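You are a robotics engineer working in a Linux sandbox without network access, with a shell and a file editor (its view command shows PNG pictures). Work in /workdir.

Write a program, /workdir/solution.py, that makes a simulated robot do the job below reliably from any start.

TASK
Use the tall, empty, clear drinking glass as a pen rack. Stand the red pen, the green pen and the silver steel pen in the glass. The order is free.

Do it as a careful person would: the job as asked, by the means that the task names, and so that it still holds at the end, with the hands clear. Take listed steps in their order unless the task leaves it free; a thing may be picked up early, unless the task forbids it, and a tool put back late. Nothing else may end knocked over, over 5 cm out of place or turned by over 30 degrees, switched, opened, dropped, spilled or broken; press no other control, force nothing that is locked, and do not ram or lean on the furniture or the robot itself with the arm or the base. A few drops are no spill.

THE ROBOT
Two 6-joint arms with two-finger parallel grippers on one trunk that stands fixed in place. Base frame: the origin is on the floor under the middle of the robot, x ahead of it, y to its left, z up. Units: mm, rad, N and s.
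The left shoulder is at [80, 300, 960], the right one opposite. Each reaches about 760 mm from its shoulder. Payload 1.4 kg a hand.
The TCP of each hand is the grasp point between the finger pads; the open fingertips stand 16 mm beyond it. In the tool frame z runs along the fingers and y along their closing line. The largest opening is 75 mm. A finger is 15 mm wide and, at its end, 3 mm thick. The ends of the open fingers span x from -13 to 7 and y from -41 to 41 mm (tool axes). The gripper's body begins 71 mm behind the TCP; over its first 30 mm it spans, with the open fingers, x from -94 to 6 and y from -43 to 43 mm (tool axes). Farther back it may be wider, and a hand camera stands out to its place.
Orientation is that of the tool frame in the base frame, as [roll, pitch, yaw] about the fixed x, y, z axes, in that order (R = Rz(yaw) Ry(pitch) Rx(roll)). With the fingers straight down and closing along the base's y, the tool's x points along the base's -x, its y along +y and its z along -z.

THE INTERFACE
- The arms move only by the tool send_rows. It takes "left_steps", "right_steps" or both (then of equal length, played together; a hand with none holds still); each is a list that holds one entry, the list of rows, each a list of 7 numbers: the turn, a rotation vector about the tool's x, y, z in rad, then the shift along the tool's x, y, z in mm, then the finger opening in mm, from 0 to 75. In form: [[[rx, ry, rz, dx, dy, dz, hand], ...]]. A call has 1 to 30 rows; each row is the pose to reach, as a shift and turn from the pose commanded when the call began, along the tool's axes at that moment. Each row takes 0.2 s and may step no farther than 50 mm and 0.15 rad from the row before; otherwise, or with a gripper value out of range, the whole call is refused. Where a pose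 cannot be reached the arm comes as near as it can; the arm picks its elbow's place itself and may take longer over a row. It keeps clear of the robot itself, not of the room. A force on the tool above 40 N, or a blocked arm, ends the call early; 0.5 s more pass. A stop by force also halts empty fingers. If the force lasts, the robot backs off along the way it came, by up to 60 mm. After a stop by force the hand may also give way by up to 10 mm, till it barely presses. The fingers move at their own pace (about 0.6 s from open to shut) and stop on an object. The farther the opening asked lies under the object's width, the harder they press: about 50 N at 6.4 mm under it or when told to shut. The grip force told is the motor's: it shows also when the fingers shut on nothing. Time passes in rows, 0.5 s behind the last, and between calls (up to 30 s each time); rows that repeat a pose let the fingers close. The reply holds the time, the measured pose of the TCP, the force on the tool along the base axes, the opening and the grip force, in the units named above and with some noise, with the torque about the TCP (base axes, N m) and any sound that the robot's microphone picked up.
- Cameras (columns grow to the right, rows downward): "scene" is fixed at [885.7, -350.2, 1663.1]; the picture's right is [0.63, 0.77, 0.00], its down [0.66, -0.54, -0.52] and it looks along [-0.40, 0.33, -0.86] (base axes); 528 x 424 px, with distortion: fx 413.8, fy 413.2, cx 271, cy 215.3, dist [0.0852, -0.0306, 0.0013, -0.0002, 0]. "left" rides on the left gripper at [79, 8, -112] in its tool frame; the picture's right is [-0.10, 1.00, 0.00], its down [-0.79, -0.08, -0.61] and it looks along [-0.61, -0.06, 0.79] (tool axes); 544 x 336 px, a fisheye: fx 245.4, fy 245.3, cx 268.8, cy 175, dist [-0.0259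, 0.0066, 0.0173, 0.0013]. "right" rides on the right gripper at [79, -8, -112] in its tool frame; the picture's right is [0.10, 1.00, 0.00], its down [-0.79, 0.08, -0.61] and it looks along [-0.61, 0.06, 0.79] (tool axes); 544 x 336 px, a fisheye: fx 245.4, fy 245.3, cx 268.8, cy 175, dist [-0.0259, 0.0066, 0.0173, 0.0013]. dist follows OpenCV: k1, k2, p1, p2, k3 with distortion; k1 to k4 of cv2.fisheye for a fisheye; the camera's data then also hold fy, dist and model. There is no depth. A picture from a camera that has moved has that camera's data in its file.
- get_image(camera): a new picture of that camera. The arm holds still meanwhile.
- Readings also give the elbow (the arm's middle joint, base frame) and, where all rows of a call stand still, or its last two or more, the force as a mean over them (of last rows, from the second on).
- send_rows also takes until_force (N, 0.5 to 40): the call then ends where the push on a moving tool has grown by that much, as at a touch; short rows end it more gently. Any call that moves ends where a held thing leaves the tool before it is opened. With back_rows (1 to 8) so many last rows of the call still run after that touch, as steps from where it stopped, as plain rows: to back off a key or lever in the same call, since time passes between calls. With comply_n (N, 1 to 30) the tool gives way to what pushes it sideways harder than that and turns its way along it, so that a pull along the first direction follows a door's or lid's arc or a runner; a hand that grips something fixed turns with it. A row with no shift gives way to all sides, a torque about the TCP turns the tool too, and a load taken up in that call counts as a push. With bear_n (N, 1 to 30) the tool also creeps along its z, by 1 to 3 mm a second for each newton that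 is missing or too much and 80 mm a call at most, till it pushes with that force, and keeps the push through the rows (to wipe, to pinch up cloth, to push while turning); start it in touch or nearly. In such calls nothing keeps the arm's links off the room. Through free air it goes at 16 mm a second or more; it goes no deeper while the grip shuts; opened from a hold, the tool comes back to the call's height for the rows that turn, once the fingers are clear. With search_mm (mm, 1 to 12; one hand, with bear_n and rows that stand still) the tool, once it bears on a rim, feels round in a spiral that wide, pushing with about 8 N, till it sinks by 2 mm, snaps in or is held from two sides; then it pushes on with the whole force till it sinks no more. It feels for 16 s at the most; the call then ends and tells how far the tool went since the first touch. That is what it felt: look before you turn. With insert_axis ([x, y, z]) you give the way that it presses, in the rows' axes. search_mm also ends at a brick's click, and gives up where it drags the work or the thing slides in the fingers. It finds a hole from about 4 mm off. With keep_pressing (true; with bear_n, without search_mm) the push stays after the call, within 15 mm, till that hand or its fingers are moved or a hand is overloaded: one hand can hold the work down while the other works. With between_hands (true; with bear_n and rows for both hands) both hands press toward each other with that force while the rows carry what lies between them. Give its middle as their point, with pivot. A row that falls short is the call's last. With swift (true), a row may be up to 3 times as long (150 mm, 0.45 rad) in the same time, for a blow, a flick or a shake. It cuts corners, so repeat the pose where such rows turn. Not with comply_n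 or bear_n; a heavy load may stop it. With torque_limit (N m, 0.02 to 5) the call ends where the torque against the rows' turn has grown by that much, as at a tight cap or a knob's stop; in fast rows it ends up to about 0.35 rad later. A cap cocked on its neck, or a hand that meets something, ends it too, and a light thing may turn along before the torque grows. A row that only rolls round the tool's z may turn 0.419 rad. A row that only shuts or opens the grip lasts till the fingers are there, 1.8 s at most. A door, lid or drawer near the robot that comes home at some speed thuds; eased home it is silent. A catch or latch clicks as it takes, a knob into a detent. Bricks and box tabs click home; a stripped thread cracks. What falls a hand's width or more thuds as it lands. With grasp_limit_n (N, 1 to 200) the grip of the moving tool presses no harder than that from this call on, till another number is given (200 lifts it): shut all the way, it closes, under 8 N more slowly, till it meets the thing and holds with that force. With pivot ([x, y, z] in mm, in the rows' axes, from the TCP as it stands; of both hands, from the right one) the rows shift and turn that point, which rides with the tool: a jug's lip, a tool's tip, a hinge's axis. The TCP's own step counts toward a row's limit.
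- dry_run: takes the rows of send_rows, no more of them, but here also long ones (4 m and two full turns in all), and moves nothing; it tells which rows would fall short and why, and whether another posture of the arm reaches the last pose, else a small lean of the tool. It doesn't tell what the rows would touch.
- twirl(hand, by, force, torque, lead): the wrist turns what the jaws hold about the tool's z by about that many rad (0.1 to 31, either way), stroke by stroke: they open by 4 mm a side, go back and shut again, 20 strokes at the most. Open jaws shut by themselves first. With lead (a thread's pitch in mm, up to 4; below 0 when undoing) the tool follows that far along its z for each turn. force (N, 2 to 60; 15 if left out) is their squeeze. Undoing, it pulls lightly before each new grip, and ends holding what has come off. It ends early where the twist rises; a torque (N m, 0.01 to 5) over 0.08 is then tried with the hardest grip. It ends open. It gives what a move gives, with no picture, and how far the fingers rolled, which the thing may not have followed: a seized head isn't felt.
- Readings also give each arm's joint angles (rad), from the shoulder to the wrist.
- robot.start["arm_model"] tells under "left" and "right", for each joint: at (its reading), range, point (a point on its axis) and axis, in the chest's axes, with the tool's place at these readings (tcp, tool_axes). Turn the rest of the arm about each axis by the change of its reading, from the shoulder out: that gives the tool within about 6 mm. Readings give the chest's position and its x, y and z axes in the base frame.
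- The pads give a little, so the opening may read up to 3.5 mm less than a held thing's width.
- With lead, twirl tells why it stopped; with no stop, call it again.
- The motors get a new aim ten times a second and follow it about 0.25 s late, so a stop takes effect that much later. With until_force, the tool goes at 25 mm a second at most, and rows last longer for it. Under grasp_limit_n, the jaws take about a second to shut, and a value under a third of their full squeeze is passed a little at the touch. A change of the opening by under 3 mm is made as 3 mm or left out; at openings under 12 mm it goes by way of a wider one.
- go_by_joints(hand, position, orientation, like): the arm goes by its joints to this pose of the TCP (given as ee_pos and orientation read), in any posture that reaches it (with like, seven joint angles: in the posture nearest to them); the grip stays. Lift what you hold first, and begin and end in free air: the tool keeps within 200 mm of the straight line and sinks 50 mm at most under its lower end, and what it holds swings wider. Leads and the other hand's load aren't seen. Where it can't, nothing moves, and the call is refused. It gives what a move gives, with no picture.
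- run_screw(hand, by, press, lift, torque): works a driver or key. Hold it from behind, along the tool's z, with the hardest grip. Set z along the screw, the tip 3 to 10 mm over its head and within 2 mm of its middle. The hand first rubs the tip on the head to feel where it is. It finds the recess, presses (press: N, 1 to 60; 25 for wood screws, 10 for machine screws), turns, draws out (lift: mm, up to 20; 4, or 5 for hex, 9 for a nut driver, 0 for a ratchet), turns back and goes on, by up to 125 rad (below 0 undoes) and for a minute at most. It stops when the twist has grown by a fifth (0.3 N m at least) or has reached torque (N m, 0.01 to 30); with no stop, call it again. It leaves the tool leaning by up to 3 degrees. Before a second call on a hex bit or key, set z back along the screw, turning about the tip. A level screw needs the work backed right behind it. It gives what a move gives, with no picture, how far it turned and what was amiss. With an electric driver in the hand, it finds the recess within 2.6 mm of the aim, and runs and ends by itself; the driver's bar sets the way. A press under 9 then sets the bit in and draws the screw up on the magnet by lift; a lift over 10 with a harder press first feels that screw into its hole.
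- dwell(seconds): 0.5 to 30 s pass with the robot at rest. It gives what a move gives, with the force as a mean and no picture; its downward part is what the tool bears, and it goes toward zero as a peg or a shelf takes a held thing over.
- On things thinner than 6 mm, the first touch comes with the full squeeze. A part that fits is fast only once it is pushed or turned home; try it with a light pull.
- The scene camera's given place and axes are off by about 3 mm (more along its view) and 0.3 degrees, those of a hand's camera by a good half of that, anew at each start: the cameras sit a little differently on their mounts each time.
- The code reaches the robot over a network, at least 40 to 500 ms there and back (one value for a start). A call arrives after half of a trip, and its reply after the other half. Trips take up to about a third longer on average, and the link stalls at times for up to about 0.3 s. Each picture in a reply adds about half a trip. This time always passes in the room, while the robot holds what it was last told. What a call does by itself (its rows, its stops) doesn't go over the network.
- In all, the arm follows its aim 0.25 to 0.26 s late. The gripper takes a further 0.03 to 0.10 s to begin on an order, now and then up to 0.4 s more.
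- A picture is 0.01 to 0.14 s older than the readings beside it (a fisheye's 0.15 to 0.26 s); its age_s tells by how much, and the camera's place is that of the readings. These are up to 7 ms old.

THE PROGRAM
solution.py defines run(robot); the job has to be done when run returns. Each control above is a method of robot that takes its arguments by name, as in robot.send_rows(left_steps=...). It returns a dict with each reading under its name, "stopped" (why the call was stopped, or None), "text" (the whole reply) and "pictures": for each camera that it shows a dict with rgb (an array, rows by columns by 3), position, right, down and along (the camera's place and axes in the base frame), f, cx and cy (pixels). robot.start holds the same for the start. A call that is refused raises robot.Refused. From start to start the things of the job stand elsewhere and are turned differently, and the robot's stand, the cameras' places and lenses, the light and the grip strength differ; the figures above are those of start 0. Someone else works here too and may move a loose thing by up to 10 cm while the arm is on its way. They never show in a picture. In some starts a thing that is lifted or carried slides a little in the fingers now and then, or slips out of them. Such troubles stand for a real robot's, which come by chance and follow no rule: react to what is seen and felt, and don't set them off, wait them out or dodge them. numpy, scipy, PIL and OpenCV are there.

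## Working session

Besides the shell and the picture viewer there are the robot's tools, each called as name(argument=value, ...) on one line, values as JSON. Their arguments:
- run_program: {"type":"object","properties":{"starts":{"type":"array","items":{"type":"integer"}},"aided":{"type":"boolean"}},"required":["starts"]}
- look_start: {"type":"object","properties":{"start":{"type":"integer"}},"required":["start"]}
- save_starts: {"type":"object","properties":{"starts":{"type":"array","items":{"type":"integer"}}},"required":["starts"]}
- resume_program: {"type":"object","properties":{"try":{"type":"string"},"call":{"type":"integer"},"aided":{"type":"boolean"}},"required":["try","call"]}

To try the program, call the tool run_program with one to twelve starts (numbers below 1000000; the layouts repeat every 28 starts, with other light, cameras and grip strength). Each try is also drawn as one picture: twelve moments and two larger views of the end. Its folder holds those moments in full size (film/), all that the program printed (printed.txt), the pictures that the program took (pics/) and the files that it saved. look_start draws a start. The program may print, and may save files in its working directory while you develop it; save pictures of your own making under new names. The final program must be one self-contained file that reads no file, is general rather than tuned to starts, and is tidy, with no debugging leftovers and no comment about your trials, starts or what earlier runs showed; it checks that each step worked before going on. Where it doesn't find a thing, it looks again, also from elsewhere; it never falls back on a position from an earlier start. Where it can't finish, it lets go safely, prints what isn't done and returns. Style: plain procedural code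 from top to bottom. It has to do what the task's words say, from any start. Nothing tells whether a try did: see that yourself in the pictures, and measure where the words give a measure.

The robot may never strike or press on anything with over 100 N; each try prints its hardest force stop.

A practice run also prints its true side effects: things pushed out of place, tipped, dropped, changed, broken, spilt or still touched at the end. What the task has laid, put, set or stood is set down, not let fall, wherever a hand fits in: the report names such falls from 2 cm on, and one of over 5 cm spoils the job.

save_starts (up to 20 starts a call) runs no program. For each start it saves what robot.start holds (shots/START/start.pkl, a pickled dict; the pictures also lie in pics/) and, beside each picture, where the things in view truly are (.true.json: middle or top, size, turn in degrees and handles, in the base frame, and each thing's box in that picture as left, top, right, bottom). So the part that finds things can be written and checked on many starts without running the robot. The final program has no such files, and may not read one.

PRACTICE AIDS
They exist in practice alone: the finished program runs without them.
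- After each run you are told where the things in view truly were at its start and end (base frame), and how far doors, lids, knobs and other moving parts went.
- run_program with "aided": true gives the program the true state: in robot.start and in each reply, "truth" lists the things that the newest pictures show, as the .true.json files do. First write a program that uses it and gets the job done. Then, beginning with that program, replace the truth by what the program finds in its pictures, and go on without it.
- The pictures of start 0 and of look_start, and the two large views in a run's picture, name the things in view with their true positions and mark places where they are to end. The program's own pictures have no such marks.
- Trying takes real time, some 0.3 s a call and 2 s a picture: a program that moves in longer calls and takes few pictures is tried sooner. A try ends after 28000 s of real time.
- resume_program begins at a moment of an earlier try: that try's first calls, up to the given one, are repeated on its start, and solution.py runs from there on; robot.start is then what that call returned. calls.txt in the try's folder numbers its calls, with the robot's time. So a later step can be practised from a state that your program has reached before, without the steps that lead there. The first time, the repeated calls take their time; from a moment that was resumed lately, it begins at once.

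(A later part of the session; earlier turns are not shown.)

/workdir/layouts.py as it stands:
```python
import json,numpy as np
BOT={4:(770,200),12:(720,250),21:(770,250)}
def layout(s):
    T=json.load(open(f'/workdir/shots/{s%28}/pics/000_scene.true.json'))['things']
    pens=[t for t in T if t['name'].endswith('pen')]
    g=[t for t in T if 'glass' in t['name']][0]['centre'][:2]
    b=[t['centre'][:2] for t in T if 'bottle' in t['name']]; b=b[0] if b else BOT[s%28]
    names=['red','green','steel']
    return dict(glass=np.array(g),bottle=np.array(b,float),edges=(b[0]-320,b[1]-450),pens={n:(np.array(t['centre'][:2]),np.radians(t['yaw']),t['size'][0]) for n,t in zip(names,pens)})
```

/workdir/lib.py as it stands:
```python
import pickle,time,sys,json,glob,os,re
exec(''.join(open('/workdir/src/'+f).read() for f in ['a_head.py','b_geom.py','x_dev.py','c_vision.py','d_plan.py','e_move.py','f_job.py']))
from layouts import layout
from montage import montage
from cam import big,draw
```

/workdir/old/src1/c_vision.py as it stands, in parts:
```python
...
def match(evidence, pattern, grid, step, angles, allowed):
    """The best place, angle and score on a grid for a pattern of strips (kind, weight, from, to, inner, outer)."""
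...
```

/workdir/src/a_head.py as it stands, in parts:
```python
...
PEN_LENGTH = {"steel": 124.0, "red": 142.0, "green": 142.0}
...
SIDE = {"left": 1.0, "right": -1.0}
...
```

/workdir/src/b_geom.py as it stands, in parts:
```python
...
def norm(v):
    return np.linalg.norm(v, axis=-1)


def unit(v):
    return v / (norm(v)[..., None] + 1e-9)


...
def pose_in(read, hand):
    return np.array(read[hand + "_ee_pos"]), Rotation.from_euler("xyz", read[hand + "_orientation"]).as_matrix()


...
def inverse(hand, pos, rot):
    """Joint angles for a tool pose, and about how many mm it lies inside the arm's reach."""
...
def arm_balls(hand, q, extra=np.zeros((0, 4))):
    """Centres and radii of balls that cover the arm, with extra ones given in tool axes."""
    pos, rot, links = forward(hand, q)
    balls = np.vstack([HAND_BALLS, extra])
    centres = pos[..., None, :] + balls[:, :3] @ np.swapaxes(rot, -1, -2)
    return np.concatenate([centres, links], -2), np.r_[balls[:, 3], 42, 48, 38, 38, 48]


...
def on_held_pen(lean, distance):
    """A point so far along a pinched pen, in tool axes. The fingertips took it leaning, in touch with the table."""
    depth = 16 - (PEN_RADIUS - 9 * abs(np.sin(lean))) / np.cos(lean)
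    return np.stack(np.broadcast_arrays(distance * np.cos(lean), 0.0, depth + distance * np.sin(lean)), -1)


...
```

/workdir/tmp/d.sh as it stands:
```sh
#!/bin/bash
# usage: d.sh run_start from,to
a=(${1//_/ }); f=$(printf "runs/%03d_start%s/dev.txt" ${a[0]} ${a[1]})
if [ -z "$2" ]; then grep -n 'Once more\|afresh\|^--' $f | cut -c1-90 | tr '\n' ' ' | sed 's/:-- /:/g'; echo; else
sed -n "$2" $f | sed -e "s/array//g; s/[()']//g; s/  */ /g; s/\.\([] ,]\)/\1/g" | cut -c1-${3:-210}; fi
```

```bash
cd /workdir && tmp/d.sh 18_104; tmp/d.sh 18_104 '1,175p' 200
```

```text
3:survey 11:hover steel 21:touch steel 36:shut steel 43:lay steel 59:survey 67:watch 74:hover steel 84:touch steel 98:shut steel 105:lifted 108:above steel 143:Once more: the steel pen does not come to the middle of the glass 146:lifted 149:above steel 175:bottom steel 187:Once more: the steel pen is held up in the glass 191:lifted 194:above steel 228:bottom steel 239:Once more: the steel pen is held up in the glass 243:Starting afresh: the steel pen does not go into the glass 244:lay steel 260:survey 268:watch 275:hover steel 285:touch steel 299:shut steel 305:lifted 308:above steel 324:Once more: the steel pen is not seen clearly over the glass 327:lifted 330:above steel 346:Once more: the steel pen is not seen clearly over the glass 349:lifted 352:above steel 371:bottom steel 382:Once more: the steel pen is held up in the glass 386:Starting afresh: the steel pen does not go into the glass 387:lay steel 404:survey 412:watch 419:hover steel 429:touch steel 442:shut steel 448:lifted 451:above steel 460:Once more: the steel pen is not seen clearly over the glass 461:lifted 464:above steel 480:Once more: the steel pen is not seen clearly over the glass 483:lifted 486:above steel 518:bottom steel 525:Once more: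 the steel pen is held up in the glass 529:Starting afresh: the steel pen does not go into the glass 530:lay steel 547:survey 555:watch 562:hover steel 572:touch steel 586:shut steel 592:lifted 595:above steel 621:Once more: the steel pen is not seen clearly over the glass 624:lifted 627:above steel 644:Once more: the steel pen is not seen clearly over the glass 647:lifted 650:above steel 675:bottom steel 688:Once more: the steel pen is held up in the glass 691:Starting afresh: the steel pen does not go into the glass 692:lay steel 709:survey 717:watch 724:hover steel 734:touch steel 750:touch steel 766:shut steel 773:lifted 776:above steel 811:Once more: the steel pen does not come to the middle of the glass 814:lifted 817:above steel 833:Once more: the steel pen is not seen clearly over the glass 836:lifted 839:above steel 870:Once more: the steel pen is not seen clearly over the glass 873:Starting afresh: the steel pen does not go into the glass 874:lay steel 891:survey 899:watch 906:hover steel 916:touch steel 933:touch steel 949:shut steel 955:lifted 958:above steel 984:bottom steel 997:Once more: the steel pen is held up in the glass 1000:lifted 1003:above steel 1027:bottom steel 1036:Once more: the steel pen is held up in the glass 1040:lifted 1043:above steel 1076:bottom steel 1092:release steel 1097:confirm steel 1104:survey 1112:hover red 1122:touch red 1137:shut red 1144:lay red 1159:survey 1167:watch 1174:hover red 1184:touch red 1198:shut red 1205:lifted 1208:above red 1227:bottom red 1245:release red 1250:confirm red 1257:survey 1265:hover green 1275:touch green 1291:shut green 1298:lay green 1313:survey 1321:watch 1328:hover green 1338:touch green 1353:shut green 1360:lifted 1363:above green 1380:bottom green 1391:Once more: the green pen is held up in the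 glass 1395:lifted 1398:above green 1418:bottom green 1433:release green 1438:confirm green 1445:survey 
 l t 3.8 7 [-88.7 100.2 74.4] [1.5 0.5 0.2] at [311.5, 400.5, 960.2] F [3.7, -0.2, 1.5] open 40.0 0.0 
 r t 7.2 7 [ -86.7 -100.2 75.6] [ 2.9 0.8 -0.9] at [312.9, -399.2, 959.1] F [1.8, 0.9, 0.6] open 40.0 0.1 
-- survey
 pic 0 scene pen, [566, 14, 785], 15, 0 drink, [710, 32, 838], -61, 0 pen, [695, -224, 785], -145, 0 steel, [589, -80, 785], 177, 0
 bottle [770 152] 0.87 [ 460 -298]
 glass [713 33] 0.83
 red {xy: [568.5, 14 ], yaw: 0.26, score: 0.77}
 green {xy: [ 699.5, -227.5], yaw: 3.7, score: 0.6}
 steel {xy: [592.5, -81 ], yaw: 3.05, score: 0.74}
 {name: steel, hand: right, flip: 0.0, skew: 0.0, lean: -0.7, roll: 0.0, ahead: 62.0, fetch: True, cost: 20.4}
-- hover steel
 r t 17.6 19 [ 259.7 320 -118.3] [-5.9 -1.9 3.5] at [566.7, -81.2, 844.3] F [-8.9, -6.1, 0.8] open 40.0 0.1 
 r t 19.7 1 [ 5.9 2 -3.5] [ 0.1 -0.2 0.3] at [572.7, -79.5, 841.1] F [-8.3, -4.6, 0.4] open 40.0 0.0 
 pic 1 right pen, [566, 14, 785], 15, 0 drink, [710, 32, 838], -61, 0 pen, [695, -224, 785], -145, 0 steel, [589, -80, 785], 177, 0
 edge nan 0.0 -9.0
 edge 17.99 0.05 91.5
 hover {xy: [586.5, -83.5], yaw: 3.05, score: 0.69} [-6 -2.5]
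 close {xy: [590.89, -83.81], yaw: 3.07, score: 1.0} [ 4.39 -0.31] 1.0 -4.4
 hover {xy: [586.5, -83.5], yaw: 6.18, score: 0.7} [-6 -2.5]
 close {xy: [590.89, -83.81], yaw: 3.07, score: 1.0} [ 4.39 -0.31] 2.0 -4.4
-- touch steel
 r t 21.7 1 [-0.7 -3 -0.3] [2.2 2.5 0.9] at [574.2, -80.0, 841.7] F [0.3, 0.2, 0.9] open 40.0 0.0 
 r t 22.8 2 [ 4.8 -2.2 -20 ] [1.2 1.1 4.1] at [580.2, -81.1, 825.8] F [-3.8, -1.0, 1.1] open 40.0 0.2 
 r t 23.7 1 [ 0.6 -1.4 -7.8] [ 1.6 -0.3 1.6] at [582.4, -82.8, 819.6] F [-2.6, -1.5, 1.3] open 40.0 0.1 
 r t 24.6 1 [ 0 0 -6] [ 0 -0.1 0.1] at [582.4, -82.9, 813.7] F [1.0, 1.0, 1.7] open 40.0 0.0 
 r t 25.5 1 [ 0 0 -6] [ 0 0.4 -0.7] at [582.4, -82.5, 807.0] F [0.8, 0.2, 1.3] open 40.0 0.0 
 r t 26.4 1 [ 0 0 -6] [-0.1 -0.2 0.4] at [582.3, -82.7, 801.4] F [-0.3, 0.2, 1.6] open 40.0 0.1 
 r t 27.3 1 [-0 -0 -6] [0.5 0.7 0.8] at [582.8, -82.0, 796.2] F [4.2, 3.0, 2.7] open 40.0 0.0 
 r t 28.1 1 [-1.2 -0.8 -6 ] [0.8 1.2 5.3] at [582.4, -81.6, 795.5] F [1.1, 1.0, 6.7] open 39.6 0.1 
 r t 29.0 1 [-1 -1 -6] [1.2 0.5 5.8] at [582.6, -82.1, 795.3] F [0.8, 2.2, 7.5] open 39.6 0.0 
 pic 2 right pen, [566, 14, 785], 15, 0 drink, [710, 32, 838], -61, 0 pen, [695, -224, 785], -145, 0 steel, [589, -80, 785], 177, 0
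 edge nan 0.0 -3.0
 edge nan 0.0 87.0
 close {xy: [608.17, -86.08], yaw: 3.11, score: 0.96} [16.23 -2.22] 2.0 -16.4
 miss -14.39 2.71 2.0 True 2.74
-- shut steel
 r t 30.8 2 [-0 0 0] [ 1.7 2 -0.1] at [584.3, -80.1, 795.2] F [0.2, 0.7, 5.4] open 25.6 0.0 
 r t 31.9 2 [0 0 0] [0.6 0.8 0 ] at [584.9, -79.3, 795.2] F [1.0, 0.5, 5.0] open 15.6 0.4 
 r t 33.2 2 [ 0 -0 0] [ 1.3 -0.1 0 ] at [586.2, -79.4, 795.2] F [-0.8, 0.9, 3.2] open 8.4 58.0 
 r t 34.3 2 [-0 0 20] [ -1.8 -1.3 -19.3] at [584.4, -80.7, 795.9] F [-0.3, 0.6, -0.5] open 8.4 57.9 
 r t 35.8 4 [-7.7 1.8 41.5] [ -8.1 -7.4 -13.3] at [568.6, -86.3, 824.1] F [0.9, 0.7, -2.8] open 8.4 57.6 
 r t 38.3 3 [ 8.2 7.5 13.3] [ 1.5 1.8 10.7] at [578.2, -77.1, 848.1] F [-3.7, -3.1, -0.4] open 8.4 57.7 
-- lay steel
 r t 45.3 23 [-83.3 142.8 -7.5] [ 3.8 -0.2 5.1] at [498.8, 65.5, 845.9] F [4.9, 2.6, 1.6] open 8.4 58.0 
 r t 47.4 1 [-4.1 0.1 -4.9] [ 0.1 -0.5 0.8] at [495.1, 65.2, 841.6] F [-4.2, -2.4, 0.7] open 8.4 58.1 
 r t 48.5 2 [ -0.1 6.6 -20 ] [-0.1 0.1 2.7] at [494.9, 71.9, 824.3] F [-4.5, -3.3, 2.5] open 8.4 58.0 
 r t 49.6 1 [ 0.1 1.9 -6.3] [-0.8 0.1 -1.2] at [494.2, 73.9, 816.8] F [-8.0, -5.4, 0.7] open 8.4 58.2 
 r t 50.5 1 [ 0 -0 -6] [2.2 0.8 2.5] at [496.4, 74.7, 813.3] F [5.0, 2.0, 1.1] open 8.4 58.0 
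 r t 51.5 1 [ 0 -0 -6] [-0.9 0.1 -0.8] at [495.5, 74.8, 806.5] F [0.0, -0.2, 1.6] open 8.4 58.2 
 r t 52.4 1 [-0 0 -6] [0.7 0.6 2 ] at [496.2, 75.4, 802.5] F [2.4, 0.0, 2.1] open 8.4 58.1 
 r t 53.2 1 [-0 -0 -6] [2 1.8 4.7] at [498.2, 77.2, 801.2] F [-4.6, -3.1, 2.7] open 8.4 58.2 
 r t 54.1 1 [-2.2 -1.8 -6 ] [2.6 2.6 4.3] at [498.6, 78.0, 799.5] F [7.6, 3.6, 5.1] open 8.4 58.6 
 r t 55.1 1 [-2.5 -2.3 -6 ] [2.2 2 5.6] at [498.3, 77.7, 799.1] F [6.0, 2.9, 4.1] open 8.4 58.5 
 r t 56.4 2 [0 0 0] [4.6 0.7 0.6] at [502.9, 78.4, 799.7] F [3.5, 2.1, 5.0] open 26.4 0.0 
 r t 57.5 2 [-0 -0 20] [ -8.2 -4.2 -19.9] at [494.7, 74.2, 799.8] F [-9.1, -6.1, 0.7] open 26.4 0.0 
 r t 59.0 4 [ 7.7 -5.4 42.1] [ -9.9 -0.8 -15.3] at [492.5, 68.0, 826.6] F [-6.5, -3.5, -2.1] open 26.4 0.2 
 r t 61.7 4 [ 9.6 0.9 14.9] [ 3.2 1.8 15.7] at [505.6, 70.6, 857.6] F [-8.3, -3.6, -0.8] open 26.4 0.0 
 r t 70.0 23 [-195.8 -470.5 102.3] [ 4.5 -1.9 -1.9] at [314.5, -401.9, 958.1] F [4.2, -0.8, 1.7] open 26.4 0.0 
-- survey
 pic 3 scene pen, [566, 14, 785], 15, 0 drink, [710, 32, 838], -61, 0 pen, [695, -224, 785], -145, 0 steel, [501, 82, 785], -89, 0
 bottle [770 152] 0.86 [ 460 -298]
 glass [713 33] 0.83
 red {xy: [568.5, 14 ], yaw: 0.26, score: 0.77}
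 green {xy: [ 699.5, -227.5], yaw: 3.7, score: 0.6}
 steel {xy: [501.5, 82.5], yaw: 1.59, score: 0.79}
 {name: steel, hand: left, flip: 3.14, skew: 0.0, lean: 0.09, roll: 0.0, ahead: 103.0, fetch: False, cost: 16.4}
-- watch
 r t 78.8 17 [257.4 283.4 97.8] [ 1.1 -4.3 -0.7] at [573.0, -122.7, 1055.2] F [-13.9, -3.7, -6.7] open 74.8 0.1 
 r t 81.1 2 [0 0 0] [0 0 0] at [573.8, -122.5, 1055.5] F [-6.9, -2.0, -3.3] open 74.8 0.2 
 pic 4 right pen, [566, 14, 785], 15, 0 drink, [710, 32, 838], -61, 0 pen, [695, -224, 785], -145, 0 steel, [501, 82, 785], -89, 0
 pic 5 scene pen, [566, 14, 785], 15, 0 drink, [710, 32, 838], -61, 0 pen, [695, -224, 785], -145, 0 steel, [501, 82, 785], -89, 0
 glass 0.83 [0 0] 0.83
 aimed [-1 -2 -4] -2.0 0.4 0.2
-- hover steel
 l t 93.6 28 [ 190.7 -275 -117.3] [-0.7 1.9 1.5] at [500.0, 127.6, 844.2] F [-6.7, 2.4, -1.1] open 40.0 0.1 
 l t 95.7 1 [ 0.5 -1.9 -1.6] [0.1 0.4 0.2] at [500.8, 126.1, 842.9] F [-8.0, 2.2, 0.6] open 40.0 0.0 
 pic 6 left pen, [566, 14, 785], 15, 0 drink, [710, 32, 838], -61, 0 pen, [695, -224, 785], -145, 0 steel, [501, 82, 785], -89, 0
 edge 10.5 1.06 -1.0
 edge nan 0.0 81.0
 hover {xy: [504 , 83.5], yaw: 1.59, score: 0.61} [2.5 1 ]
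 close {xy: [503.9, 77.5], yaw: 1.55, score: 0.96} [-0.1 -6 ] -2.0 6.0
 hover {xy: [504, 80], yaw: 4.73, score: 0.61} [ 2.5 -2.5]
 close {xy: [503.2, 78 ], yaw: 1.55, score: 0.96} [-0.8 -2 ] -2.0 2.0
-- touch steel
 l t 97.7 2 [ 3.2 -4.8 -0.2] [ 0.7 -0.6 0.1] at [504.7, 120.7, 842.8] F [-9.8, 3.6, 0.7] open 40.0 0.0 
 l t 98.8 2 [ 0 -0 -20] [ 2.4 -0.5 3.9] at [507.1, 120.2, 826.7] F [-0.6, 0.0, 2.5] open 40.0 0.3 
 l t 99.8 1 [ -2.2 -0.1 -10 ] [-1 -0.6 -1.2] at [503.9, 119.5, 815.5] F [4.4, -0.9, 0.6] open 40.0 0.1 
 l t 100.7 1 [ 0 -0 -6] [-0.1 0.2 0.5] at [503.8, 119.7, 810.0] F [1.3, 0.2, 2.6] open 40.0 0.1 
 l t 101.6 1 [-0 0 -6] [ 0.1 -0 -0.2] at [503.9, 119.7, 803.8] F [0.4, 0.4, 2.6] open 40.0 0.1 
 l t 102.4 1 [-0 0 -6] [-0.9 0.1 3.1] at [503.0, 119.8, 800.9] F [1.8, 0.5, 3.5] open 40.0 0.1 
 l t 103.3 1 [ 0 -0 -6] [-0 -0.2 5.5] at [503.0, 119.6, 800.4] F [0.3, 0.7, 5.6] open 40.0 0.1 
 l t 104.2 1 [ 0 0 -6] [0.3 0.1 5.6] at [503.3, 119.7, 800.0] F [2.3, 0.5, 8.4] open 39.6 0.1 
 pic 7 left pen, [566, 14, 785], 15, 0 drink, [710, 32, 838], -61, 0 pen, [695, -224, 785], -145, 0 steel, [501, 82, 785], -89, 0
 edge nan 0.0 -4.0
 edge nan 0.0 87.0
 close {xy: [501.62, 77.68], yaw: 1.55, score: 0.99} [-1.61 -0.37] 0.0 0.4
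 miss -0.05 -0.96 0.0 True -3.28
-- shut steel
 l t 105.9 2 [0 0 0] [ 4.8 -0.9 -0.1] at [508.1, 118.8, 799.9] F [2.3, 0.4, 6.8] open 25.6 0.0 
 l t 107.2 2 [-0 0 -0] [ 2.8 -0.3 0 ] at [510.9, 118.5, 799.9] F [1.9, 0.4, 6.8] open 15.6 0.3 
 l t 108.5 2 [ 0 0 -0] [ 0.4 -0.4 0 ] at [511.3, 118.1, 799.9] F [2.4, -0.7, 6.3] open 11.2 58.0 
 l t 109.6 2 [-0 0 20] [ -7.7 1.8 -18.6] at [503.6, 119.9, 801.3] F [-2.7, 1.1, -0.8] open 11.2 58.0 
 l t 111.1 4 [ 7.2 -0.4 44.5] [-4.4 -0.1 -9.2] at [506.4, 119.4, 836.6] F [0.9, 1.2, -2.8] open 11.2 58.4 
 l t 113.4 2 [ 4.4 -0 9.3] [ 4.4 -2 9.8] at [515.2, 117.5, 855.6] F [-3.8, 1.9, -1.3] open 11.2 57.5 
-- lifted
 pic 8 scene pen, [566, 14, 785], 15, 0 drink, [710, 32, 838], -61, 0 pen, [695, -224, 785], -145, 0 steel, [514, 79, 840], -90, 4
 glass 0.63 [0 0] 0.63
-- above steel
 [ 0.61 -0.79] 7.74 13.37
 l t 120.8 30 [195.7 -90.5 217.4] [ 1.1 2.3 -21.3] at [712.0, 29.3, 1051.7] F [15.6, -7.3, 2.5] open 11.2 58.4 
 l t 121.9 2 [ -0.9 0.4 -18.6] [ 0.8 1 -19.6] at [710.8, 28.4, 1034.8] F [4.4, -1.1, 0.8] open 11.2 58.0 
 l t 124.2 2 [-0.7 -1.2 18.7] [ 0 -0.4 0.1] at [710.0, 27.0, 1054.5] F [12.7, -5.4, 2.0] open 11.2 58.1 
 pic 9 scene pen, [566, 14, 785], 15, 0 drink, [710, 32, 838], -61, 0 pen, [695, -224, 785], -145, 0 steel, [718, 29, 994], 143, 79
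 glass 0.4 [0 1.5] 0.4
 pic 10 right pen, [566, 14, 785], 15, 0 drink, [710, 32, 838], -61, 0 pen, [695, -224, 785], -145, 0 steel, [718, 29, 994], 143, 79
 held [0.38 0.78] [-3 9 0] [-2.02 0.33 0.18]
 lean -1.84
 centre [-8.94 -4.03 29.83] 1.87
 l t 126.9 3 [ 8.9 4 -29.8] [-3 -2.7 25.9] at [715.9, 28.3, 1050.6] F [-0.3, 0.5, 1.9] open 11.2 58.3 
 l t 128.0 2 [ 3 2.7 -13 ] [-0.3 1.1 -3.2] at [718.6, 32.1, 1034.4] F [-0.6, -0.8, 1.4] open 11.2 57.5 
 pic 11 scene pen, [566, 14, 785], 15, 0 drink, [710, 32, 838], -61, 0 pen, [695, -224, 785], -145, 0 steel, [727, 30, 976], 140, 81
 glass 0.23 [0 1.5] 0.23
 pic 12 right pen, [566, 14, 785], 15, 0 drink, [710, 32, 838], -61, 0 pen, [695, -224, 785], -145, 0 steel, [727, 30, 976], 140, 81
 held [0.44 0.69] [-6 15 0] [-7.98 -7.8 -0.02]
 lean -5.75
 centre [ -8.79 -11.81 9.63] 11.74
 l t 131.2 5 [-6.2 -3.4 -8 ] [ 3.5 0.8 -23.7] at [715.9, 29.5, 1002.7] F [-2.6, 1.1, -1.7] open 11.2 58.1 
 l t 133.5 2 [-3.3 -0.4 11.7] [1.3 0.1 2 ] at [713.7, 28.8, 1016.7] F [5.1, -2.1, -1.3] open 11.2 58.0 
 pic 13 scene pen, [566, 14, 785], 15, 0 drink, [710, 32, 838], -61, 0 pen, [695, -224, 785], -145, 0 steel, [730, 36, 958], 92, 84
 glass 0.23 [0 1.5] 0.23
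 pic 14 right pen, [566, 14, 785], 15, 0 drink, [710, 32, 838], -61, 0 pen, [695, -224, 785], -145, 0 steel, [730, 36, 958], 92, 84
 held [0.39 0.68] [-10.5 15 -10.5] [-6.92 0.01 0.66]
 lean -12.33
 centre [-15.14 -10.1 1.11] 8.06
 l t 136.8 6 [ 1.9 10.9 -0.3] [-1.3 -1.6 -0.2] at [714.3, 38.1, 1016.2] F [11.2, -6.0, -1.5] open 11.2 58.3 
 pic 15 scene pen, [566, 14, 785], 15, 0 drink, [710, 32, 838], -61, 0 pen, [695, -224, 785], -145, 0 steel, [736, 41, 958], 65, 91
 glass 0.08 [103.5 63 ] 0.14
 pic 16 right pen, [566, 14, 785], 15, 0 drink, [710, 32, 838], -61, 0 pen, [695, -224, 785], -145, 0 steel, [736, 41, 958], 65, 91
 held [0.41 0.66] [ 12 -16.5 10.5] [5.41 5.24 0.09]
 lean -7.4
 centre [ 14.55 10.86 -11.86] 7.4
 l t 140.8 3 [-5.4 -0.8 12.5] [ 0 -0.2 -3.5] at [708.9, 37.2, 1024.3] F [-5.9, 1.7, -2.1] open 11.2 58.5 
Once more: the steel pen does not come to the middle of the glass
 l t 143.1 2 [-0 0 20] [ 0 0.2 -2 ] at [708.7, 37.1, 1043.0] F [-1.9, -0.1, -3.5] open 11.2 58.1 
 l t 144.1 1 [ 0 -0.2 8.2] [-0.8 0.8 0.2] at [707.9, 37.7, 1051.4] F [-5.1, 1.9, -2.8] open 11.2 57.7 
-- lifted
 pic 17 scene pen, [566, 14, 785], 15, 0 drink, [710, 32, 838], -61, 0 pen, [695, -224, 785], -145, 0 steel, [726, 37, 994], 75, 89
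 glass 0.22 [0 1.5] 0.22
-- above steel
 [ 0.61 -0.79] 7.74 13.37
 l t 146.6 6 [ 2.1 -10.3 3 ] [-2 3.4 20 ] at [708.0, 30.8, 1074.4] F [-9.4, 3.8, -3.8] open 11.2 57.7 
 l t 149.2 2 [ 2.1 -3.4 -20.7] [1 0.7 2.3] at [711.0, 28.1, 1056.7] F [-14.6, 6.9, -4.6] open 11.2 57.7 
 pic 18 scene pen, [566, 14, 785], 15, 0 drink, [710, 32, 838], -61, 0 pen, [695, -224, 785], -145, 0 steel, [719, 30, 998], 143, 79
 glass 0.39 [0 1.5] 0.39
 pic 19 right pen, [566, 14, 785], 15, 0 drink, [710, 32, 838], -61, 0 pen, [695, -224, 785], -145, 0 steel, [719, 30, 998], 143, 79
 held [0.41 0.7 ] [-6 19.5 -6 ] [-7.05 -7.2 -0.11]
 lean -3.68
 centre [-14.87 -12.08 37.74] 10.32
 l t 152.7 7 [ 2.6 -0.7 -36.7] [ 0.5 -0.7 -15.8] at [714.1, 26.7, 1004.2] F [6.5, -2.7, 0.0] open 11.2 57.6 
 l t 154.9 1 [-0.4 0.7 7.9] [ 0.1 -0.8 -6.9] at [713.7, 26.6, 1005.3] F [6.4, -2.8, -3.5] open 11.2 57.7 
 l t 155.8 1 [-0.1 0.8 7.4] [-0.3 -0.7 0.9] at [713.3, 26.7, 1013.6] F [7.7, -3.2, -2.7] open 11.2 58.1 
 pic 20 scene pen, [566, 14, 785], 15, 0 drink, [710, 32, 838], -61, 0 pen, [695, -224, 785], -145, 0 steel, [726, 34, 954], 106, 81
 glass 0.27 [0 1.5] 0.27
 pic 21 right pen, [566, 14, 785], 15, 0 drink, [710, 32, 838], -61, 0 pen, [695, -224, 785], -145, 0 steel, [726, 34, 954], 106, 81
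 held [0.45 0.62] [-9 15 -3] [-6.97 -0.02 0.74]
 lean -9.77
 centre [-16.89 -11.2 -3.07] 8.72
 l t 159.4 7 [ 2.3 11.6 4.1] [ 0.1 -1.8 2.3] at [715.7, 36.5, 1020.0] F [9.8, -4.5, -1.2] open 11.2 57.9 
 pic 22 scene pen, [566, 14, 785], 15, 0 drink, [710, 32, 838], -61, 0 pen, [695, -224, 785], -145, 0 steel, [735, 39, 962], 73, 89
 glass 0.12 [103.5 63 ] 0.16
 pic 23 right pen, [566, 14, 785], 15, 0 drink, [710, 32, 838], -61, 0 pen, [695, -224, 785], -145, 0 steel, [735, 39, 962], 73, 89
 held [-0.03 0.68] [3 0 3] [0 0 0]
 lean -8.91
 centre [ 2.22 -2.22 -1.39] 0.3
-- bottom steel
```

```bash
cd /workdir && tmp/d.sh 18_48; grep -n "drink" runs/018_start48/dev.txt | sed -e "s/[()']//g" | cut -c1-170 | head -40
```

```text
3:survey 11:hover steel 21:touch steel 37:shut steel 44:lay steel 60:survey 68:watch 75:hover steel 85:Starting afresh: the steel pen is not under the hand 88:survey 96:watch 103:hover steel 113:touch steel 127:shut steel 133:lifted 136:above steel 163:bottom steel 175:Once more: the steel pen is held up in the glass 178:lifted 181:above steel 214:bottom steel 226:Once more: the steel pen is held up in the glass 229:lifted 232:above steel 264:bottom steel 278:release steel 283:confirm steel 290:survey 298:hover red 308:touch red 320:shut red 326:lay red 341:survey 349:watch 356:hover red 366:touch red 380:shut red 387:lifted 390:above red 408:bottom red 426:release red 431:confirm red 438:survey 446:hover green 456:touch green 472:shut green 479:lay green 500:survey 508:watch 515:hover green 525:touch green 539:shut green 545:lifted 548:above green 566:bottom green 584:release green 589:confirm green 596:survey 
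4:   pic 0 scene pen, [566, 14, 785], 15, 0 drink, [710, 32, 838], -61, 0 pen, [695, -224, 785], -145, 0 steel, [589, -80, 785], 177, 0
14:   pic 1 right pen, [566, 14, 785], 15, 0 drink, [710, 32, 838], -61, 0 pen, [695, -224, 785], -145, 0 steel, [589, -80, 785], 177, 0
32:   pic 2 right pen, [566, 14, 785], 15, 0 drink, [710, 32, 838], -61, 0 pen, [695, -224, 785], -145, 0 steel, [589, -80, 785], 177, 0
61:   pic 3 scene pen, [566, 14, 785], 15, 0 drink, [710, 32, 838], -61, 0 pen, [695, -224, 785], -145, 0 steel, [517, 106, 785], -106, 0
71:   pic 4 right pen, [566, 14, 785], 15, 0 drink, [710, 32, 838], -61, 0 pen, [695, -224, 785], -145, 0 steel, [517, 106, 785], -106, 0
72:   pic 5 scene pen, [566, 14, 785], 15, 0 drink, [710, 32, 838], -61, 0 pen, [695, -224, 785], -145, 0 steel, [517, 106, 785], -106, 0
78:   pic 6 left pen, [566, 14, 785], 15, 0 drink, [710, 32, 838], -61, 0 pen, [695, -224, 785], -145, 0 steel, [495, 39, 785], -105, 0
89:   pic 7 scene pen, [566, 14, 785], 15, 0 drink, [710, 32, 838], -61, 0 pen, [695, -224, 785], -145, 0 steel, [495, 39, 785], -105, 0
99:   pic 8 right pen, [566, 14, 785], 15, 0 drink, [710, 32, 838], -61, 0 pen, [695, -224, 785], -145, 0 steel, [495, 39, 785], -105, 0
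100:   pic 9 scene pen, [566, 14, 785], 15, 0 drink, [710, 32, 838], -61, 0 pen, [695, -224, 785], -145, 0 steel, [495, 39, 785], -105, 0
106:   pic 10 left pen, [566, 14, 785], 15, 0 drink, [710, 32, 838], -61, 0 pen, [695, -224, 785], -145, 0 steel, [495, 39, 785], -105, 0
122:   pic 11 left pen, [566, 14, 785], 15, 0 drink, [710, 32, 838], -61, 0 pen, [695, -224, 785], -145, 0 steel, [495, 39, 785], -105, 0
134:   pic 12 scene pen, [681, 9, 784], 140, 54 drink, [710, 32, 838], -61, 0 pen, [695, -224, 785], -145, 0 steel, [506, 32, 830], -105, 4
141:   pic 13 scene pen, [681, 9, 784], 140, 54 drink, [710, 32, 838], -61, 0 pen, [695, -224, 785], -145, 0 steel, [717, 34, 987], 144, 78
143:   pic 14 right pen, [681, 9, 784], 140, 54 drink, [710, 32, 838], -61, 0 pen, [695, -224, 785], -145, 0 steel, [717, 34, 987], 144, 78
149:   pic 15 scene pen, [681, 9, 784], 140, 54 drink, [710, 32, 838], -61, 0 pen, [695, -224, 785], -145, 0 steel, [724, 31, 957], 143, 78
151:   pic 16 right pen, [681, 9, 784], 140, 54 drink, [710, 32, 838], -61, 0 pen, [695, -224, 785], -145, 0 steel, [724, 31, 957], 143, 78
157:   pic 17 scene pen, [681, 9, 784], 140, 54 drink, [710, 32, 838], -61, 0 pen, [695, -224, 785], -145, 0 steel, [729, 41, 948], 87, 86
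159:   pic 18 right pen, [681, 9, 784], 140, 54 drink, [710, 32, 838], -61, 0 pen, [695, -224, 785], -145, 0 steel, [729, 41, 948], 87, 86
179:   pic 19 scene pen, [681, 9, 784], 140, 54 drink, [712, 33, 838], -63, 0 pen, [695, -224, 785], -145, 0 steel, [727, 41, 985], 89, 86
185:   pic 20 scene pen, [681, 9, 784], 140, 54 drink, [712, 33, 838], -63, 0 pen, [695, -224, 785], -145, 0 steel, [716, 34, 996], 144, 79
187:   pic 21 right pen, [681, 9, 784], 140, 54 drink, [712, 33, 838], -63, 0 pen, [695, -224, 785], -145, 0 steel, [716, 34, 996], 144, 79
192:   pic 22 scene pen, [681, 9, 784], 140, 54 drink, [712, 33, 838], -63, 0 pen, [695, -224, 785], -145, 0 steel, [723, 32, 960], 144, 79
194:   pic 23 right pen, [681, 9, 784], 140, 54 drink, [712, 33, 838], -63, 0 pen, [695, -224, 785], -145, 0 steel, [723, 32, 960], 144, 79
200:   pic 24 scene pen, [681, 9, 784], 140, 54 drink, [712, 33, 838], -63, 0 pen, [695, -224, 785], -145, 0 steel, [728, 39, 950], 97, 85
202:   pic 25 right pen, [681, 9, 784], 140, 54 drink, [712, 33, 838], -63, 0 pen, [695, -224, 785], -145, 0 steel, [728, 39, 950], 97, 85
208:   pic 26 scene pen, [681, 9, 784], 140, 54 drink, [712, 33, 838], -63, 0 pen, [695, -224, 785], -145, 0 steel, [732, 40, 950], 69, 90
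210:   pic 27 right pen, [681, 9, 784], 140, 54 drink, [712, 33, 838], -63, 0 pen, [695, -224, 785], -145, 0 steel, [732, 40, 950], 69, 90
230:   pic 28 scene pen, [681, 9, 784], 140, 54 drink, [721, 39, 838], -62, 0 pen, [695, -224, 785], -145, 0 steel, [731, 49, 983], 70, 90
236:   pic 29 scene pen, [681, 9, 784], 140, 54 drink, [721, 39, 838], -62, 0 pen, [695, -224, 785], -145, 0 steel, [717, 35, 999], 141, 79
238:   pic 30 right pen, [681, 9, 784], 140, 54 drink, [721, 39, 838], -62, 0 pen, [695, -224, 785], -145, 0 steel, [717, 35, 999], 141, 79
244:   pic 31 scene pen, [681, 9, 784], 140, 54 drink, [721, 39, 838], -62, 0 pen, [695, -224, 785], -145, 0 steel, [729, 35, 963], 149, 82
246:   pic 32 right pen, [681, 9, 784], 140, 54 drink, [721, 39, 838], -62, 0 pen, [695, -224, 785], -145, 0 steel, [729, 35, 963], 149, 82
251:   pic 33 scene pen, [681, 9, 784], 140, 54 drink, [721, 39, 838], -62, 0 pen, [695, -224, 785], -145, 0 steel, [736, 44, 957], 102, 85
253:   pic 34 right pen, [681, 9, 784], 140, 54 drink, [721, 39, 838], -62, 0 pen, [695, -224, 785], -145, 0 steel, [736, 44, 957], 102, 85
258:   pic 35 scene pen, [681, 9, 784], 140, 54 drink, [721, 39, 838], -62, 0 pen, [695, -224, 785], -145, 0 steel, [741, 49, 959], 101, 85
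260:   pic 36 right pen, [681, 9, 784], 140, 54 drink, [721, 39, 838], -62, 0 pen, [695, -224, 785], -145, 0 steel, [741, 49, 959], 101, 85
276:   pic 37 scene pen, [681, 9, 784], 140, 54 drink, [727, 44, 838], -60, 0 pen, [695, -224, 785], -145, 0 steel, [746, 53, 854], 91, 87
284:   pic 38 scene pen, [681, 9, 784], 140, 54 drink, [727, 43, 838], -59, 0 pen, [695, -224, 785], -145, 0 steel, [724, 42, 844], 77, 62
286:   pic 39 right pen, [681, 9, 784], 140, 54 drink, [727, 43, 838], -59, 0 pen, [695, -224, 785], -145, 0 steel, [724, 42, 844], 77, 62
```

```bash
cd /workdir && export OMP_NUM_THREADS=1 && python tmp/multi.py 3 18_104:5,9,11,13,15,10 && cat tmp/multi.py cam.py | head -60
```

```text
import sys,pickle,glob; sys.path.insert(0,'.')
from cam import *; from montage import montage
ims=[];lab=[]; cols=int(sys.argv[1])
for a in sys.argv[2:]:
    r,idx=a.split(':'); r=r.split('_'); L=pickle.load(open(f'runs/{int(r[0]):03d}_start{r[1]}/log.pkl','rb'))
    for i in map(int,idx.split(',')):
        ims.append(big(L[i]['cam'],min(1.45,3/cols),0.85)); lab.append(f"{r[1]}/{i} {L[i]['tag']} {L[i]['camera']}")
cv2.imwrite('tmp/m1.png',montage(ims,cols,lab))
import numpy as np, cv2
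def axes(cam): return np.array([cam['right'],cam['down'],cam['along']],float)
def project(cam,P):
    X=(np.asarray(P,float)-cam['position'])@axes(cam).T; k=cam['dist']
    if cam['model']=='fisheye':
        r=np.hypot(X[...,0],X[...,1])+1e-9; t=np.arctan2(r,X[...,2]); t2=np.minimum(t*t,2.5)
        s=t*(1+t2*(k[0]+t2*(k[1]+t2*(k[2]+t2*k[3]))))/r; x,y=X[...,0]*s,X[...,1]*s
    else:
        z=np.maximum(X[...,2],1e-3); a,b=X[...,0]/z,X[...,1]/z; r2=np.minimum(a*a+b*b,1.2); s=1+r2*(k[0]+r2*(k[1]+r2*k[4]))
        x=a*s+2*k[2]*a*b+k[3]*(r2+2*a*a); y=b*s+k[2]*(r2+2*b*b)+2*k[3]*a*b
    return np.stack([cam['cx']+cam['f']*x,cam['cy']+cam['fy']*y],-1)
def rays(cam,px):
    px=np.asarray(px,float); K=np.array([[cam['f'],0,cam['cx']],[0,cam['fy'],cam['cy']],[0,0,1]])
    f=cv2.fisheye.undistortPoints if cam['model']=='fisheye' else cv2.undistortPoints
    n=f(px.reshape(-1,1,2),K,np.array(cam['dist'],float)).reshape(px.shape)
    d=np.concatenate([n,np.ones(n.shape[:-1]+(1,))],-1)@axes(cam)
    return d/np.linalg.norm(d,axis=-1,keepdims=True)
def on_level(cam,px,z):
    d=rays(cam,px); return cam['position']+d*((z-cam['position'][2])/d[...,2:3])
def draw(im,cam,P,col,s=1,closed=False):
    p=(project(cam,P)+0.5)*s-0.5
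    cv2.polylines(im,[np.clip(p*16,-1e6,1e6).round().astype(np.int32)],closed,col,1,cv2.LINE_AA,4)
def circle(c,r,z,n=40):
    t=np.linspace(0,2*np.pi,n); return np.c_[c[0]+r*np.cos(t),c[1]+r*np.sin(t),np.full(n,z)]
def draw_truth(im,cam,things,s=1):
    for t in things:
        if t['name'].endswith('pen'):
            a=np.radians(t['yaw']); u=np.array([np.cos(a),np.sin(a),0])*t['size'][0]/2
            draw(im,cam,np.array(t['centre'])+np.linspace(-1,1,9)[:,None]*u,(0,255,255),s)
        if 'glass' in t['name']:
            draw(im,cam,circle(t['centre'],38,895),(0,255,255),s); draw(im,cam,circle(t['centre'],30,780),(0,255,255),s)
def big(cam,s,gamma=1.0):
    im=cv2.resize(cam['rgb'][...,::-1],None,fx=s,fy=s,interpolation=cv2.INTER_CUBIC)
    return (255*(im/255.)**gamma).astype(np.uint8)
```

View /workdir/tmp/m1.png

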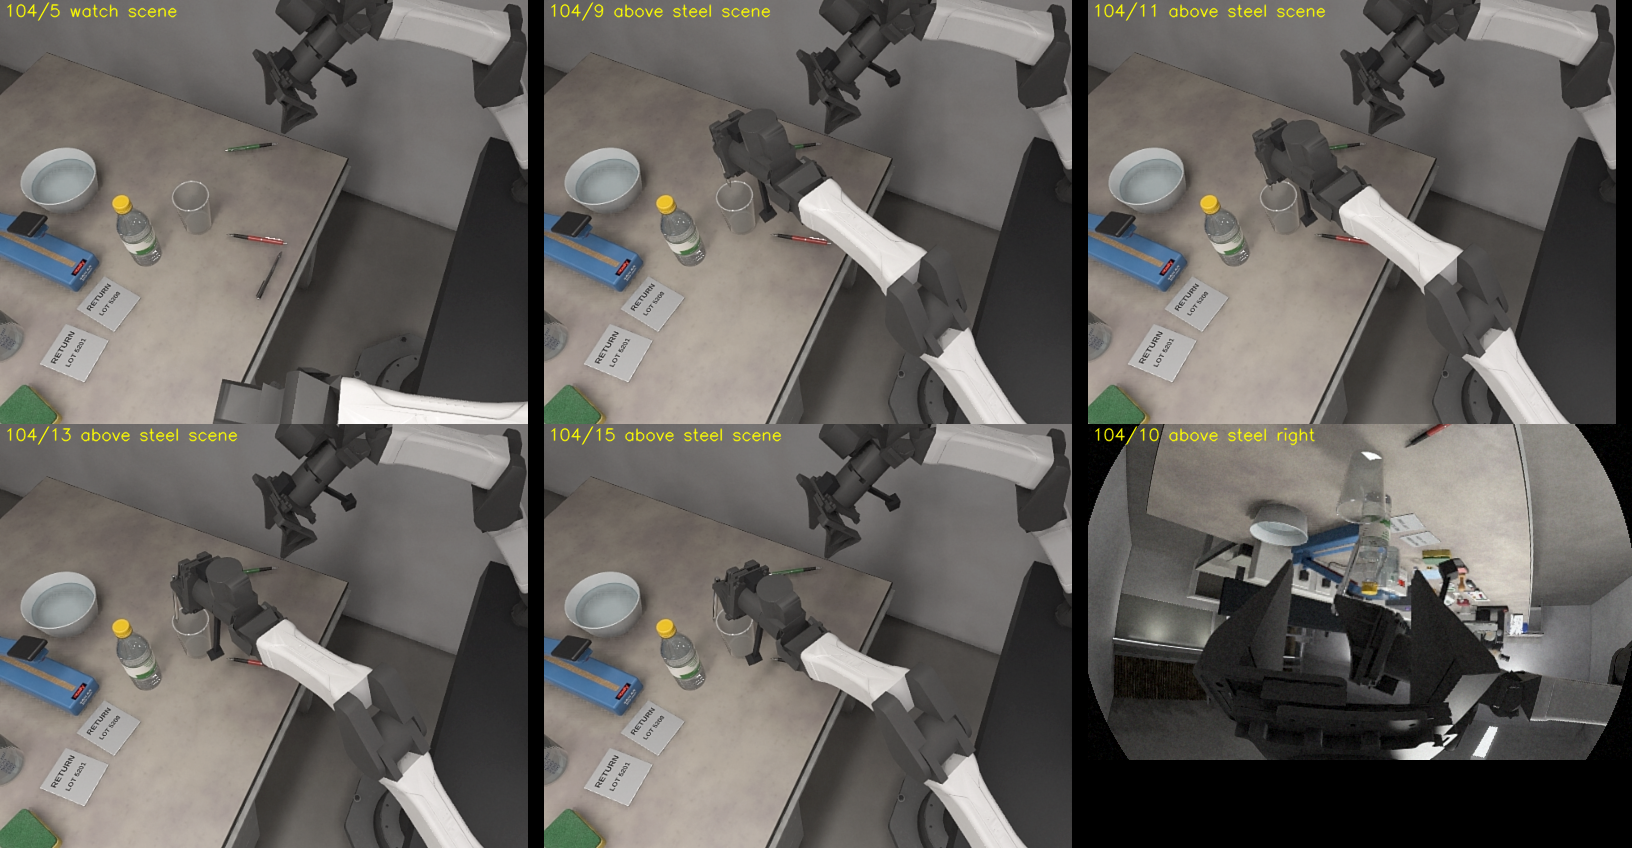

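```bash
cd /workdir && export OMP_NUM_THREADS=1 && cat > tmp/hidden.py <<'EOF'
import sys; sys.path.insert(0,'.')
from lib import *
def gaps(view,points,c,r):
    s=unit(view-points)[:,None]; d=c[None]-points[:,None]
    return (norm(d-s*np.maximum((d*s).sum(-1),0)[...,None])-r).min(-1)
R=[]
for d in sorted(sum([glob.glob(f'runs/{int(r):03d}_*') for r in sys.argv[1].split(',')],[])):
    if not os.path.exists(d+'/log.pkl'): continue
    L=pickle.load(open(d+'/log.pkl','rb')); idx=[]
    for l in open(d+'/dev.txt'):
        l=l.strip(); m=re.match(r'pic (\d+)',l)
        if m: idx.append(int(m.group(1)))
        if l.startswith('held ['):
            sc=[float(x) for x in re.findall(r'-?\d+\.?\d*',l)][:2]
            e=L[idx[-2]]; h=[h for h in SIDE if e['held'][h]][0]; g=e['held'][h]; pos,rot=pose_in(e['read'],h)
            pts=pos+on_held_pen(g['lean'],g['ahead']-np.linspace(0,PEN_LENGTH[g['name']]-55,4))@rot.T
            B=arm_balls(h,inverse(h,pos,rot)[0])
            R.append((d[5:],idx[-2],g['name'],sc,gaps(np.array(e['cam']['position']),pts,*B),gaps(np.array(L[idx[-1]]['cam']['position']),pts,*B)))
for k in (0,1):
    print('view',k)
    last=None
    for r in sorted(R,key=lambda r:np.clip((10-r[4+k])/20,0,1).mean())[::-1][:75 if k==0 else 10]:
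        if r[0]!='018_start104' or r[1]<30: print(r[0],r[1],r[2],r[3][k],r[4+k].round(),round(np.clip((10-r[4+k])/20,0,1).mean(),2))
print('low scores');
for r in sorted(R,key=lambda r:r[3][0])[:70]:
    if r[0]!='018_start104': print(r[0],r[1],r[2],r[3],r[4].round())
print(len(R))
EOF
python tmp/hidden.py 13,14,17,18
```

```text
view 0
018_start84 44 green 0.35 [-11. -20. -28. -26.] 1.0
018_start84 14 steel -0.04 [-10. -15. -18. -16.] 1.0
018_start84 12 steel 0.0 [ -9. -13. -17. -19.] 0.99
018_start84 9 steel 0.0 [ -9. -12. -17. -19.] 0.99
018_start84 46 green 0.32 [ -8. -17. -23. -22.] 0.97
018_start84 28 red 0.48 [ -1.  -5. -10. -11.] 0.82
018_start84 30 red -0.13 [-2. -6. -3. -6.] 0.71
018_start48 65 green 0.33 [-10.  -2.   3.  -7.] 0.69
018_start104 11 steel 0.44 [ 1. -2. -3. -7.] 0.64
018_start48 31 steel 0.5 [ 0. -2. -4. -5.] 0.64
018_start104 27 steel 0.56 [-0.  1. -6. -5.] 0.64
018_start104 9 steel 0.38 [ 2.  2. -7. -5.] 0.6
018_start104 18 steel 0.41 [ 2.  2. -7. -5.] 0.59
018_start104 25 steel 0.43 [ 2.  2. -7. -5.] 0.59
018_start48 22 steel 0.41 [ 5.  1. -8. -1.] 0.54
018_start48 15 steel 0.43 [ 6.  1. -7. -1.] 0.52
018_start48 67 green 0.6 [ 8.  4. -2. -9.] 0.5
018_start53 14 steel 0.49 [11. -3. -5.  1.] 0.46
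018_start53 12 steel 0.41 [11. -3. -5.  2.] 0.46
018_start48 20 steel 0.4 [ 8.  2. -6. -0.] 0.45
018_start48 13 steel 0.38 [ 8.  1. -5.  0.] 0.45
018_start48 49 red 0.4 [ 14.   3.   3. -12.] 0.42
018_start48 35 steel 0.39 [11.  3. -1. -5.] 0.42
018_start48 29 steel 0.28 [ 9.  3. -5. -0.] 0.42
013_start150 12 steel 0.41 [ 10.   6.   1. -10.] 0.42
018_start48 51 red 0.42 [ 15.   3.   4. -12.] 0.41
018_start48 33 steel 0.46 [11.  4. -1. -5.] 0.4
018_start31 20 steel 0.36 [23. 10. -4. -5.] 0.38
018_start31 18 steel 0.37 [17.  6. -6.  0.] 0.37
018_start104 29 steel 0.29 [14.  4.  5. -8.] 0.36
018_start31 16 steel -0.08 [19. 10. -3. -3.] 0.33
018_start31 13 steel 0.31 [20. 11. -3. -3.] 0.32
018_start104 20 steel 0.45 [16.  8.  1. -4.] 0.32
018_start31 10 steel -0.1 [19. 12. -2. -3.] 0.32
018_start48 24 steel 0.4 [17.  8.  2. -4.] 0.3
018_start104 13 steel 0.39 [20.  9.  4. -5.] 0.28
018_start53 54 green 0.42 [26. 14.  6. -7.] 0.27
018_start48 17 steel 0.11 [21. 10.  4. -3.] 0.24
018_start104 22 steel -0.03 [18. 11.  7. -6.] 0.23
018_start104 15 steel 0.41 [20. 14.  7. -5.] 0.23
view 1
low scores
018_start84 30 red [-0.13, 0.93] [-2. -6. -3. -6.]
018_start31 10 steel [-0.1, 0.64] [19. 12. -2. -3.]
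018_start31 16 steel [-0.08, 0.61] [19. 10. -3. -3.]
018_start84 14 steel [-0.04, 0.58] [-10. -15. -18. -16.]
018_start84 9 steel [0.0, 0.64] [ -9. -12. -17. -19.]
018_start84 12 steel [0.0, 0.72] [ -9. -13. -17. -19.]
018_start48 17 steel [0.11, 0.68] [21. 10.  4. -3.]
018_start31 36 red [0.13, 0.86] [41. 28. 16.  9.]
018_start31 49 green [0.13, 0.84] [56. 43. 29. 18.]
018_start48 26 steel [0.13, 0.68] [20. 11.  9. -4.]
017_start161 16 steel [0.21, 0.55] [55. 43. 32. 22.]
018_start48 29 steel [0.28, 0.71] [ 9.  3. -5. -0.]
018_start31 13 steel [0.31, 0.61] [20. 11. -3. -3.]
018_start84 46 green [0.32, 0.7] [ -8. -17. -23. -22.]
014_start158 6 steel [0.33, 0.49] [38. 30. 23. 18.]
018_start48 65 green [0.33, 0.77] [-10.  -2.   3.  -7.]
014_start158 15 steel [0.34, 0.58] [37. 29. 22. 18.]
018_start84 44 green [0.35, 0.74] [-11. -20. -28. -26.]
014_start158 19 steel [0.36, 0.57] [52. 41. 29. 20.]
018_start31 20 steel [0.36, 0.77] [23. 10. -4. -5.]
017_start161 14 steel [0.37, 0.55] [57. 44. 31. 20.]
018_start31 18 steel [0.37, 0.7] [17.  6. -6.  0.]
014_start158 17 steel [0.38, 0.46] [52. 41. 30. 20.]
014_start162 8 steel [0.38, 0.76] [82. 69. 56. 42.]
018_start48 13 steel [0.38, 0.57] [ 8.  1. -5.  0.]
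018_start48 35 steel [0.39, 0.75] [11.  3. -1. -5.]
013_start142 8 steel [0.4, 0.67] [79. 66. 53. 40.]
014_start158 8 steel [0.4, 0.55] [53. 41. 30. 21.]
018_start48 20 steel [0.4, 0.55] [ 8.  2. -6. -0.]
018_start48 24 steel [0.4, 0.67] [17.  8.  2. -4.]
018_start48 49 red [0.4, 0.75] [ 14.   3.   3. -12.]
013_start150 12 steel [0.41, 0.61] [ 10.   6.   1. -10.]
018_start48 22 steel [0.41, 0.74] [ 5.  1. -8. -1.]
018_start53 12 steel [0.41, 0.7] [11. -3. -5.  2.]
014_start158 10 steel [0.42, 0.55] [53. 41. 29. 21.]
018_start48 51 red [0.42, 0.68] [ 15.   3.   4. -12.]
018_start53 54 green [0.42, 0.87] [26. 14.  6. -7.]
014_start158 12 steel [0.43, 0.56] [54. 42. 31. 22.]
404
```

```bash
cd /workdir && export OMP_NUM_THREADS=1 && python tmp/multi.py 3 18_31:10,36,49,11 18_84:9,28 18_53:12 18_48:13,49; grep "held \[\|centre\|^-- above\|lean " runs/018_start31/dev.txt runs/018_start84/dev.txt | grep -v name | cut -c6-110
```

```text
018_start31/dev.txt:-- above steel
018_start31/dev.txt:   held [-0.1   0.64] [ 3.  -1.5 -6. ] [0. 0. 0.]
018_start31/dev.txt:-- above steel
018_start31/dev.txt:   held [0.31 0.61] [  4.5  12.  -10.5] [0. 0. 0.]
018_start31/dev.txt:-- above steel
018_start31/dev.txt:   held [-0.08  0.61] [ 3.  -1.5 -6. ] [0. 0. 0.]
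018_start31/dev.txt:   lean 0.89
018_start31/dev.txt:   centre [ 0.1   1.66 37.99] 0.32
018_start31/dev.txt:   held [0.37 0.7 ] [-1.5 12.  -3. ] [-4.88 -6.12  0.12]
018_start31/dev.txt:   lean -0.15
018_start31/dev.txt:   centre [-6.53 -9.77  5.92] 7.59
018_start31/dev.txt:   held [0.36 0.77] [ 1.5  0.  -3. ] [ 4.29  4.92 -0.22]
018_start31/dev.txt:   lean 0.99
018_start31/dev.txt:   centre [ 1.28 -0.95  0.74] 5.94
018_start31/dev.txt:-- above red
018_start31/dev.txt:   held [0.51 0.79] [ 0. 15. 18.] [-1.83  1.12 -0.15]
018_start31/dev.txt:   lean -0.54
018_start31/dev.txt:   centre [  7.41 -21.43  12.99] 1.76
018_start31/dev.txt:   held [0.13 0.86] [ 0.  -1.5  4.5] [0. 0. 0.]
018_start31/dev.txt:   lean -0.56
018_start31/dev.txt:   centre [3.51 0.99 1.19] 1.18
018_start31/dev.txt:-- above green
018_start31/dev.txt:   held [0.59 0.77] [-3.  19.5  1.5] [-3.25  1.27 -0.29]
018_start31/dev.txt:   lean -1.88
018_start31/dev.txt:   centre [ 12.07 -17.59  27.97] 3.27
018_start31/dev.txt:   held [0.13 0.84] [1.5 0.  1.5] [-1.6  -0.48 -0.14]
018_start31/dev.txt:   lean -2.35
018_start31/dev.txt:   centre [ 2.79  1.8  -0.67] 4.05
018_start84/dev.txt:-- above steel
018_start84/dev.txt:   held [0.   0.64] [ 1.5  0.  -1.5] [-1.12 -1.11 -0.08]
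018_start84/dev.txt:-- above steel
018_start84/dev.txt:   held [0.   0.72] [ 1.5 -1.5  0. ] [0. 0. 0.]
018_start84/dev.txt:   lean 0.42
018_start84/dev.txt:   centre [ 5.75 -0.16 30.29] 0.21
018_start84/dev.txt:   held [-0.04  0.58] [-3. -3.  3.] [0. 0. 0.]
018_start84/dev.txt:   lean -0.41
018_start84/dev.txt:   centre [-1.97  1.5  -4.  ] 0.21
018_start84/dev.txt:-- above red
018_start84/dev.txt:   held [0.48 0.75] [ -6. -18. -18.] [ 3.27 -3.9  -0.4 ]
018_start84/dev.txt:   lean -0.89
018_start84/dev.txt:   centre [-11.21  17.19  50.13] 5.12
018_start84/dev.txt:   held [-0.13  0.93] [0.  0.  7.5] [0. 0. 0.]
018_start84/dev.txt:   lean -0.71
018_start84/dev.txt:   centre [ -1.97  -1.8  -12.36] 1.05
018_start84/dev.txt:-- above green
018_start84/dev.txt:   held [0.35 0.74] [ 3.  13.5 -4.5] [-0.86  3.02 -0.62]
018_start84/dev.txt:   lean 0.87
018_start84/dev.txt:   centre [ 11.86 -15.42  37.94] 2.79
018_start84/dev.txt:   held [0.32 0.7 ] [ 1.5 -3.   1.5] [1.03 1.03 0.03]
018_start84/dev.txt:   lean 1.93
018_start84/dev.txt:   centre [ -3.1    2.45 -16.17] 3.48
```

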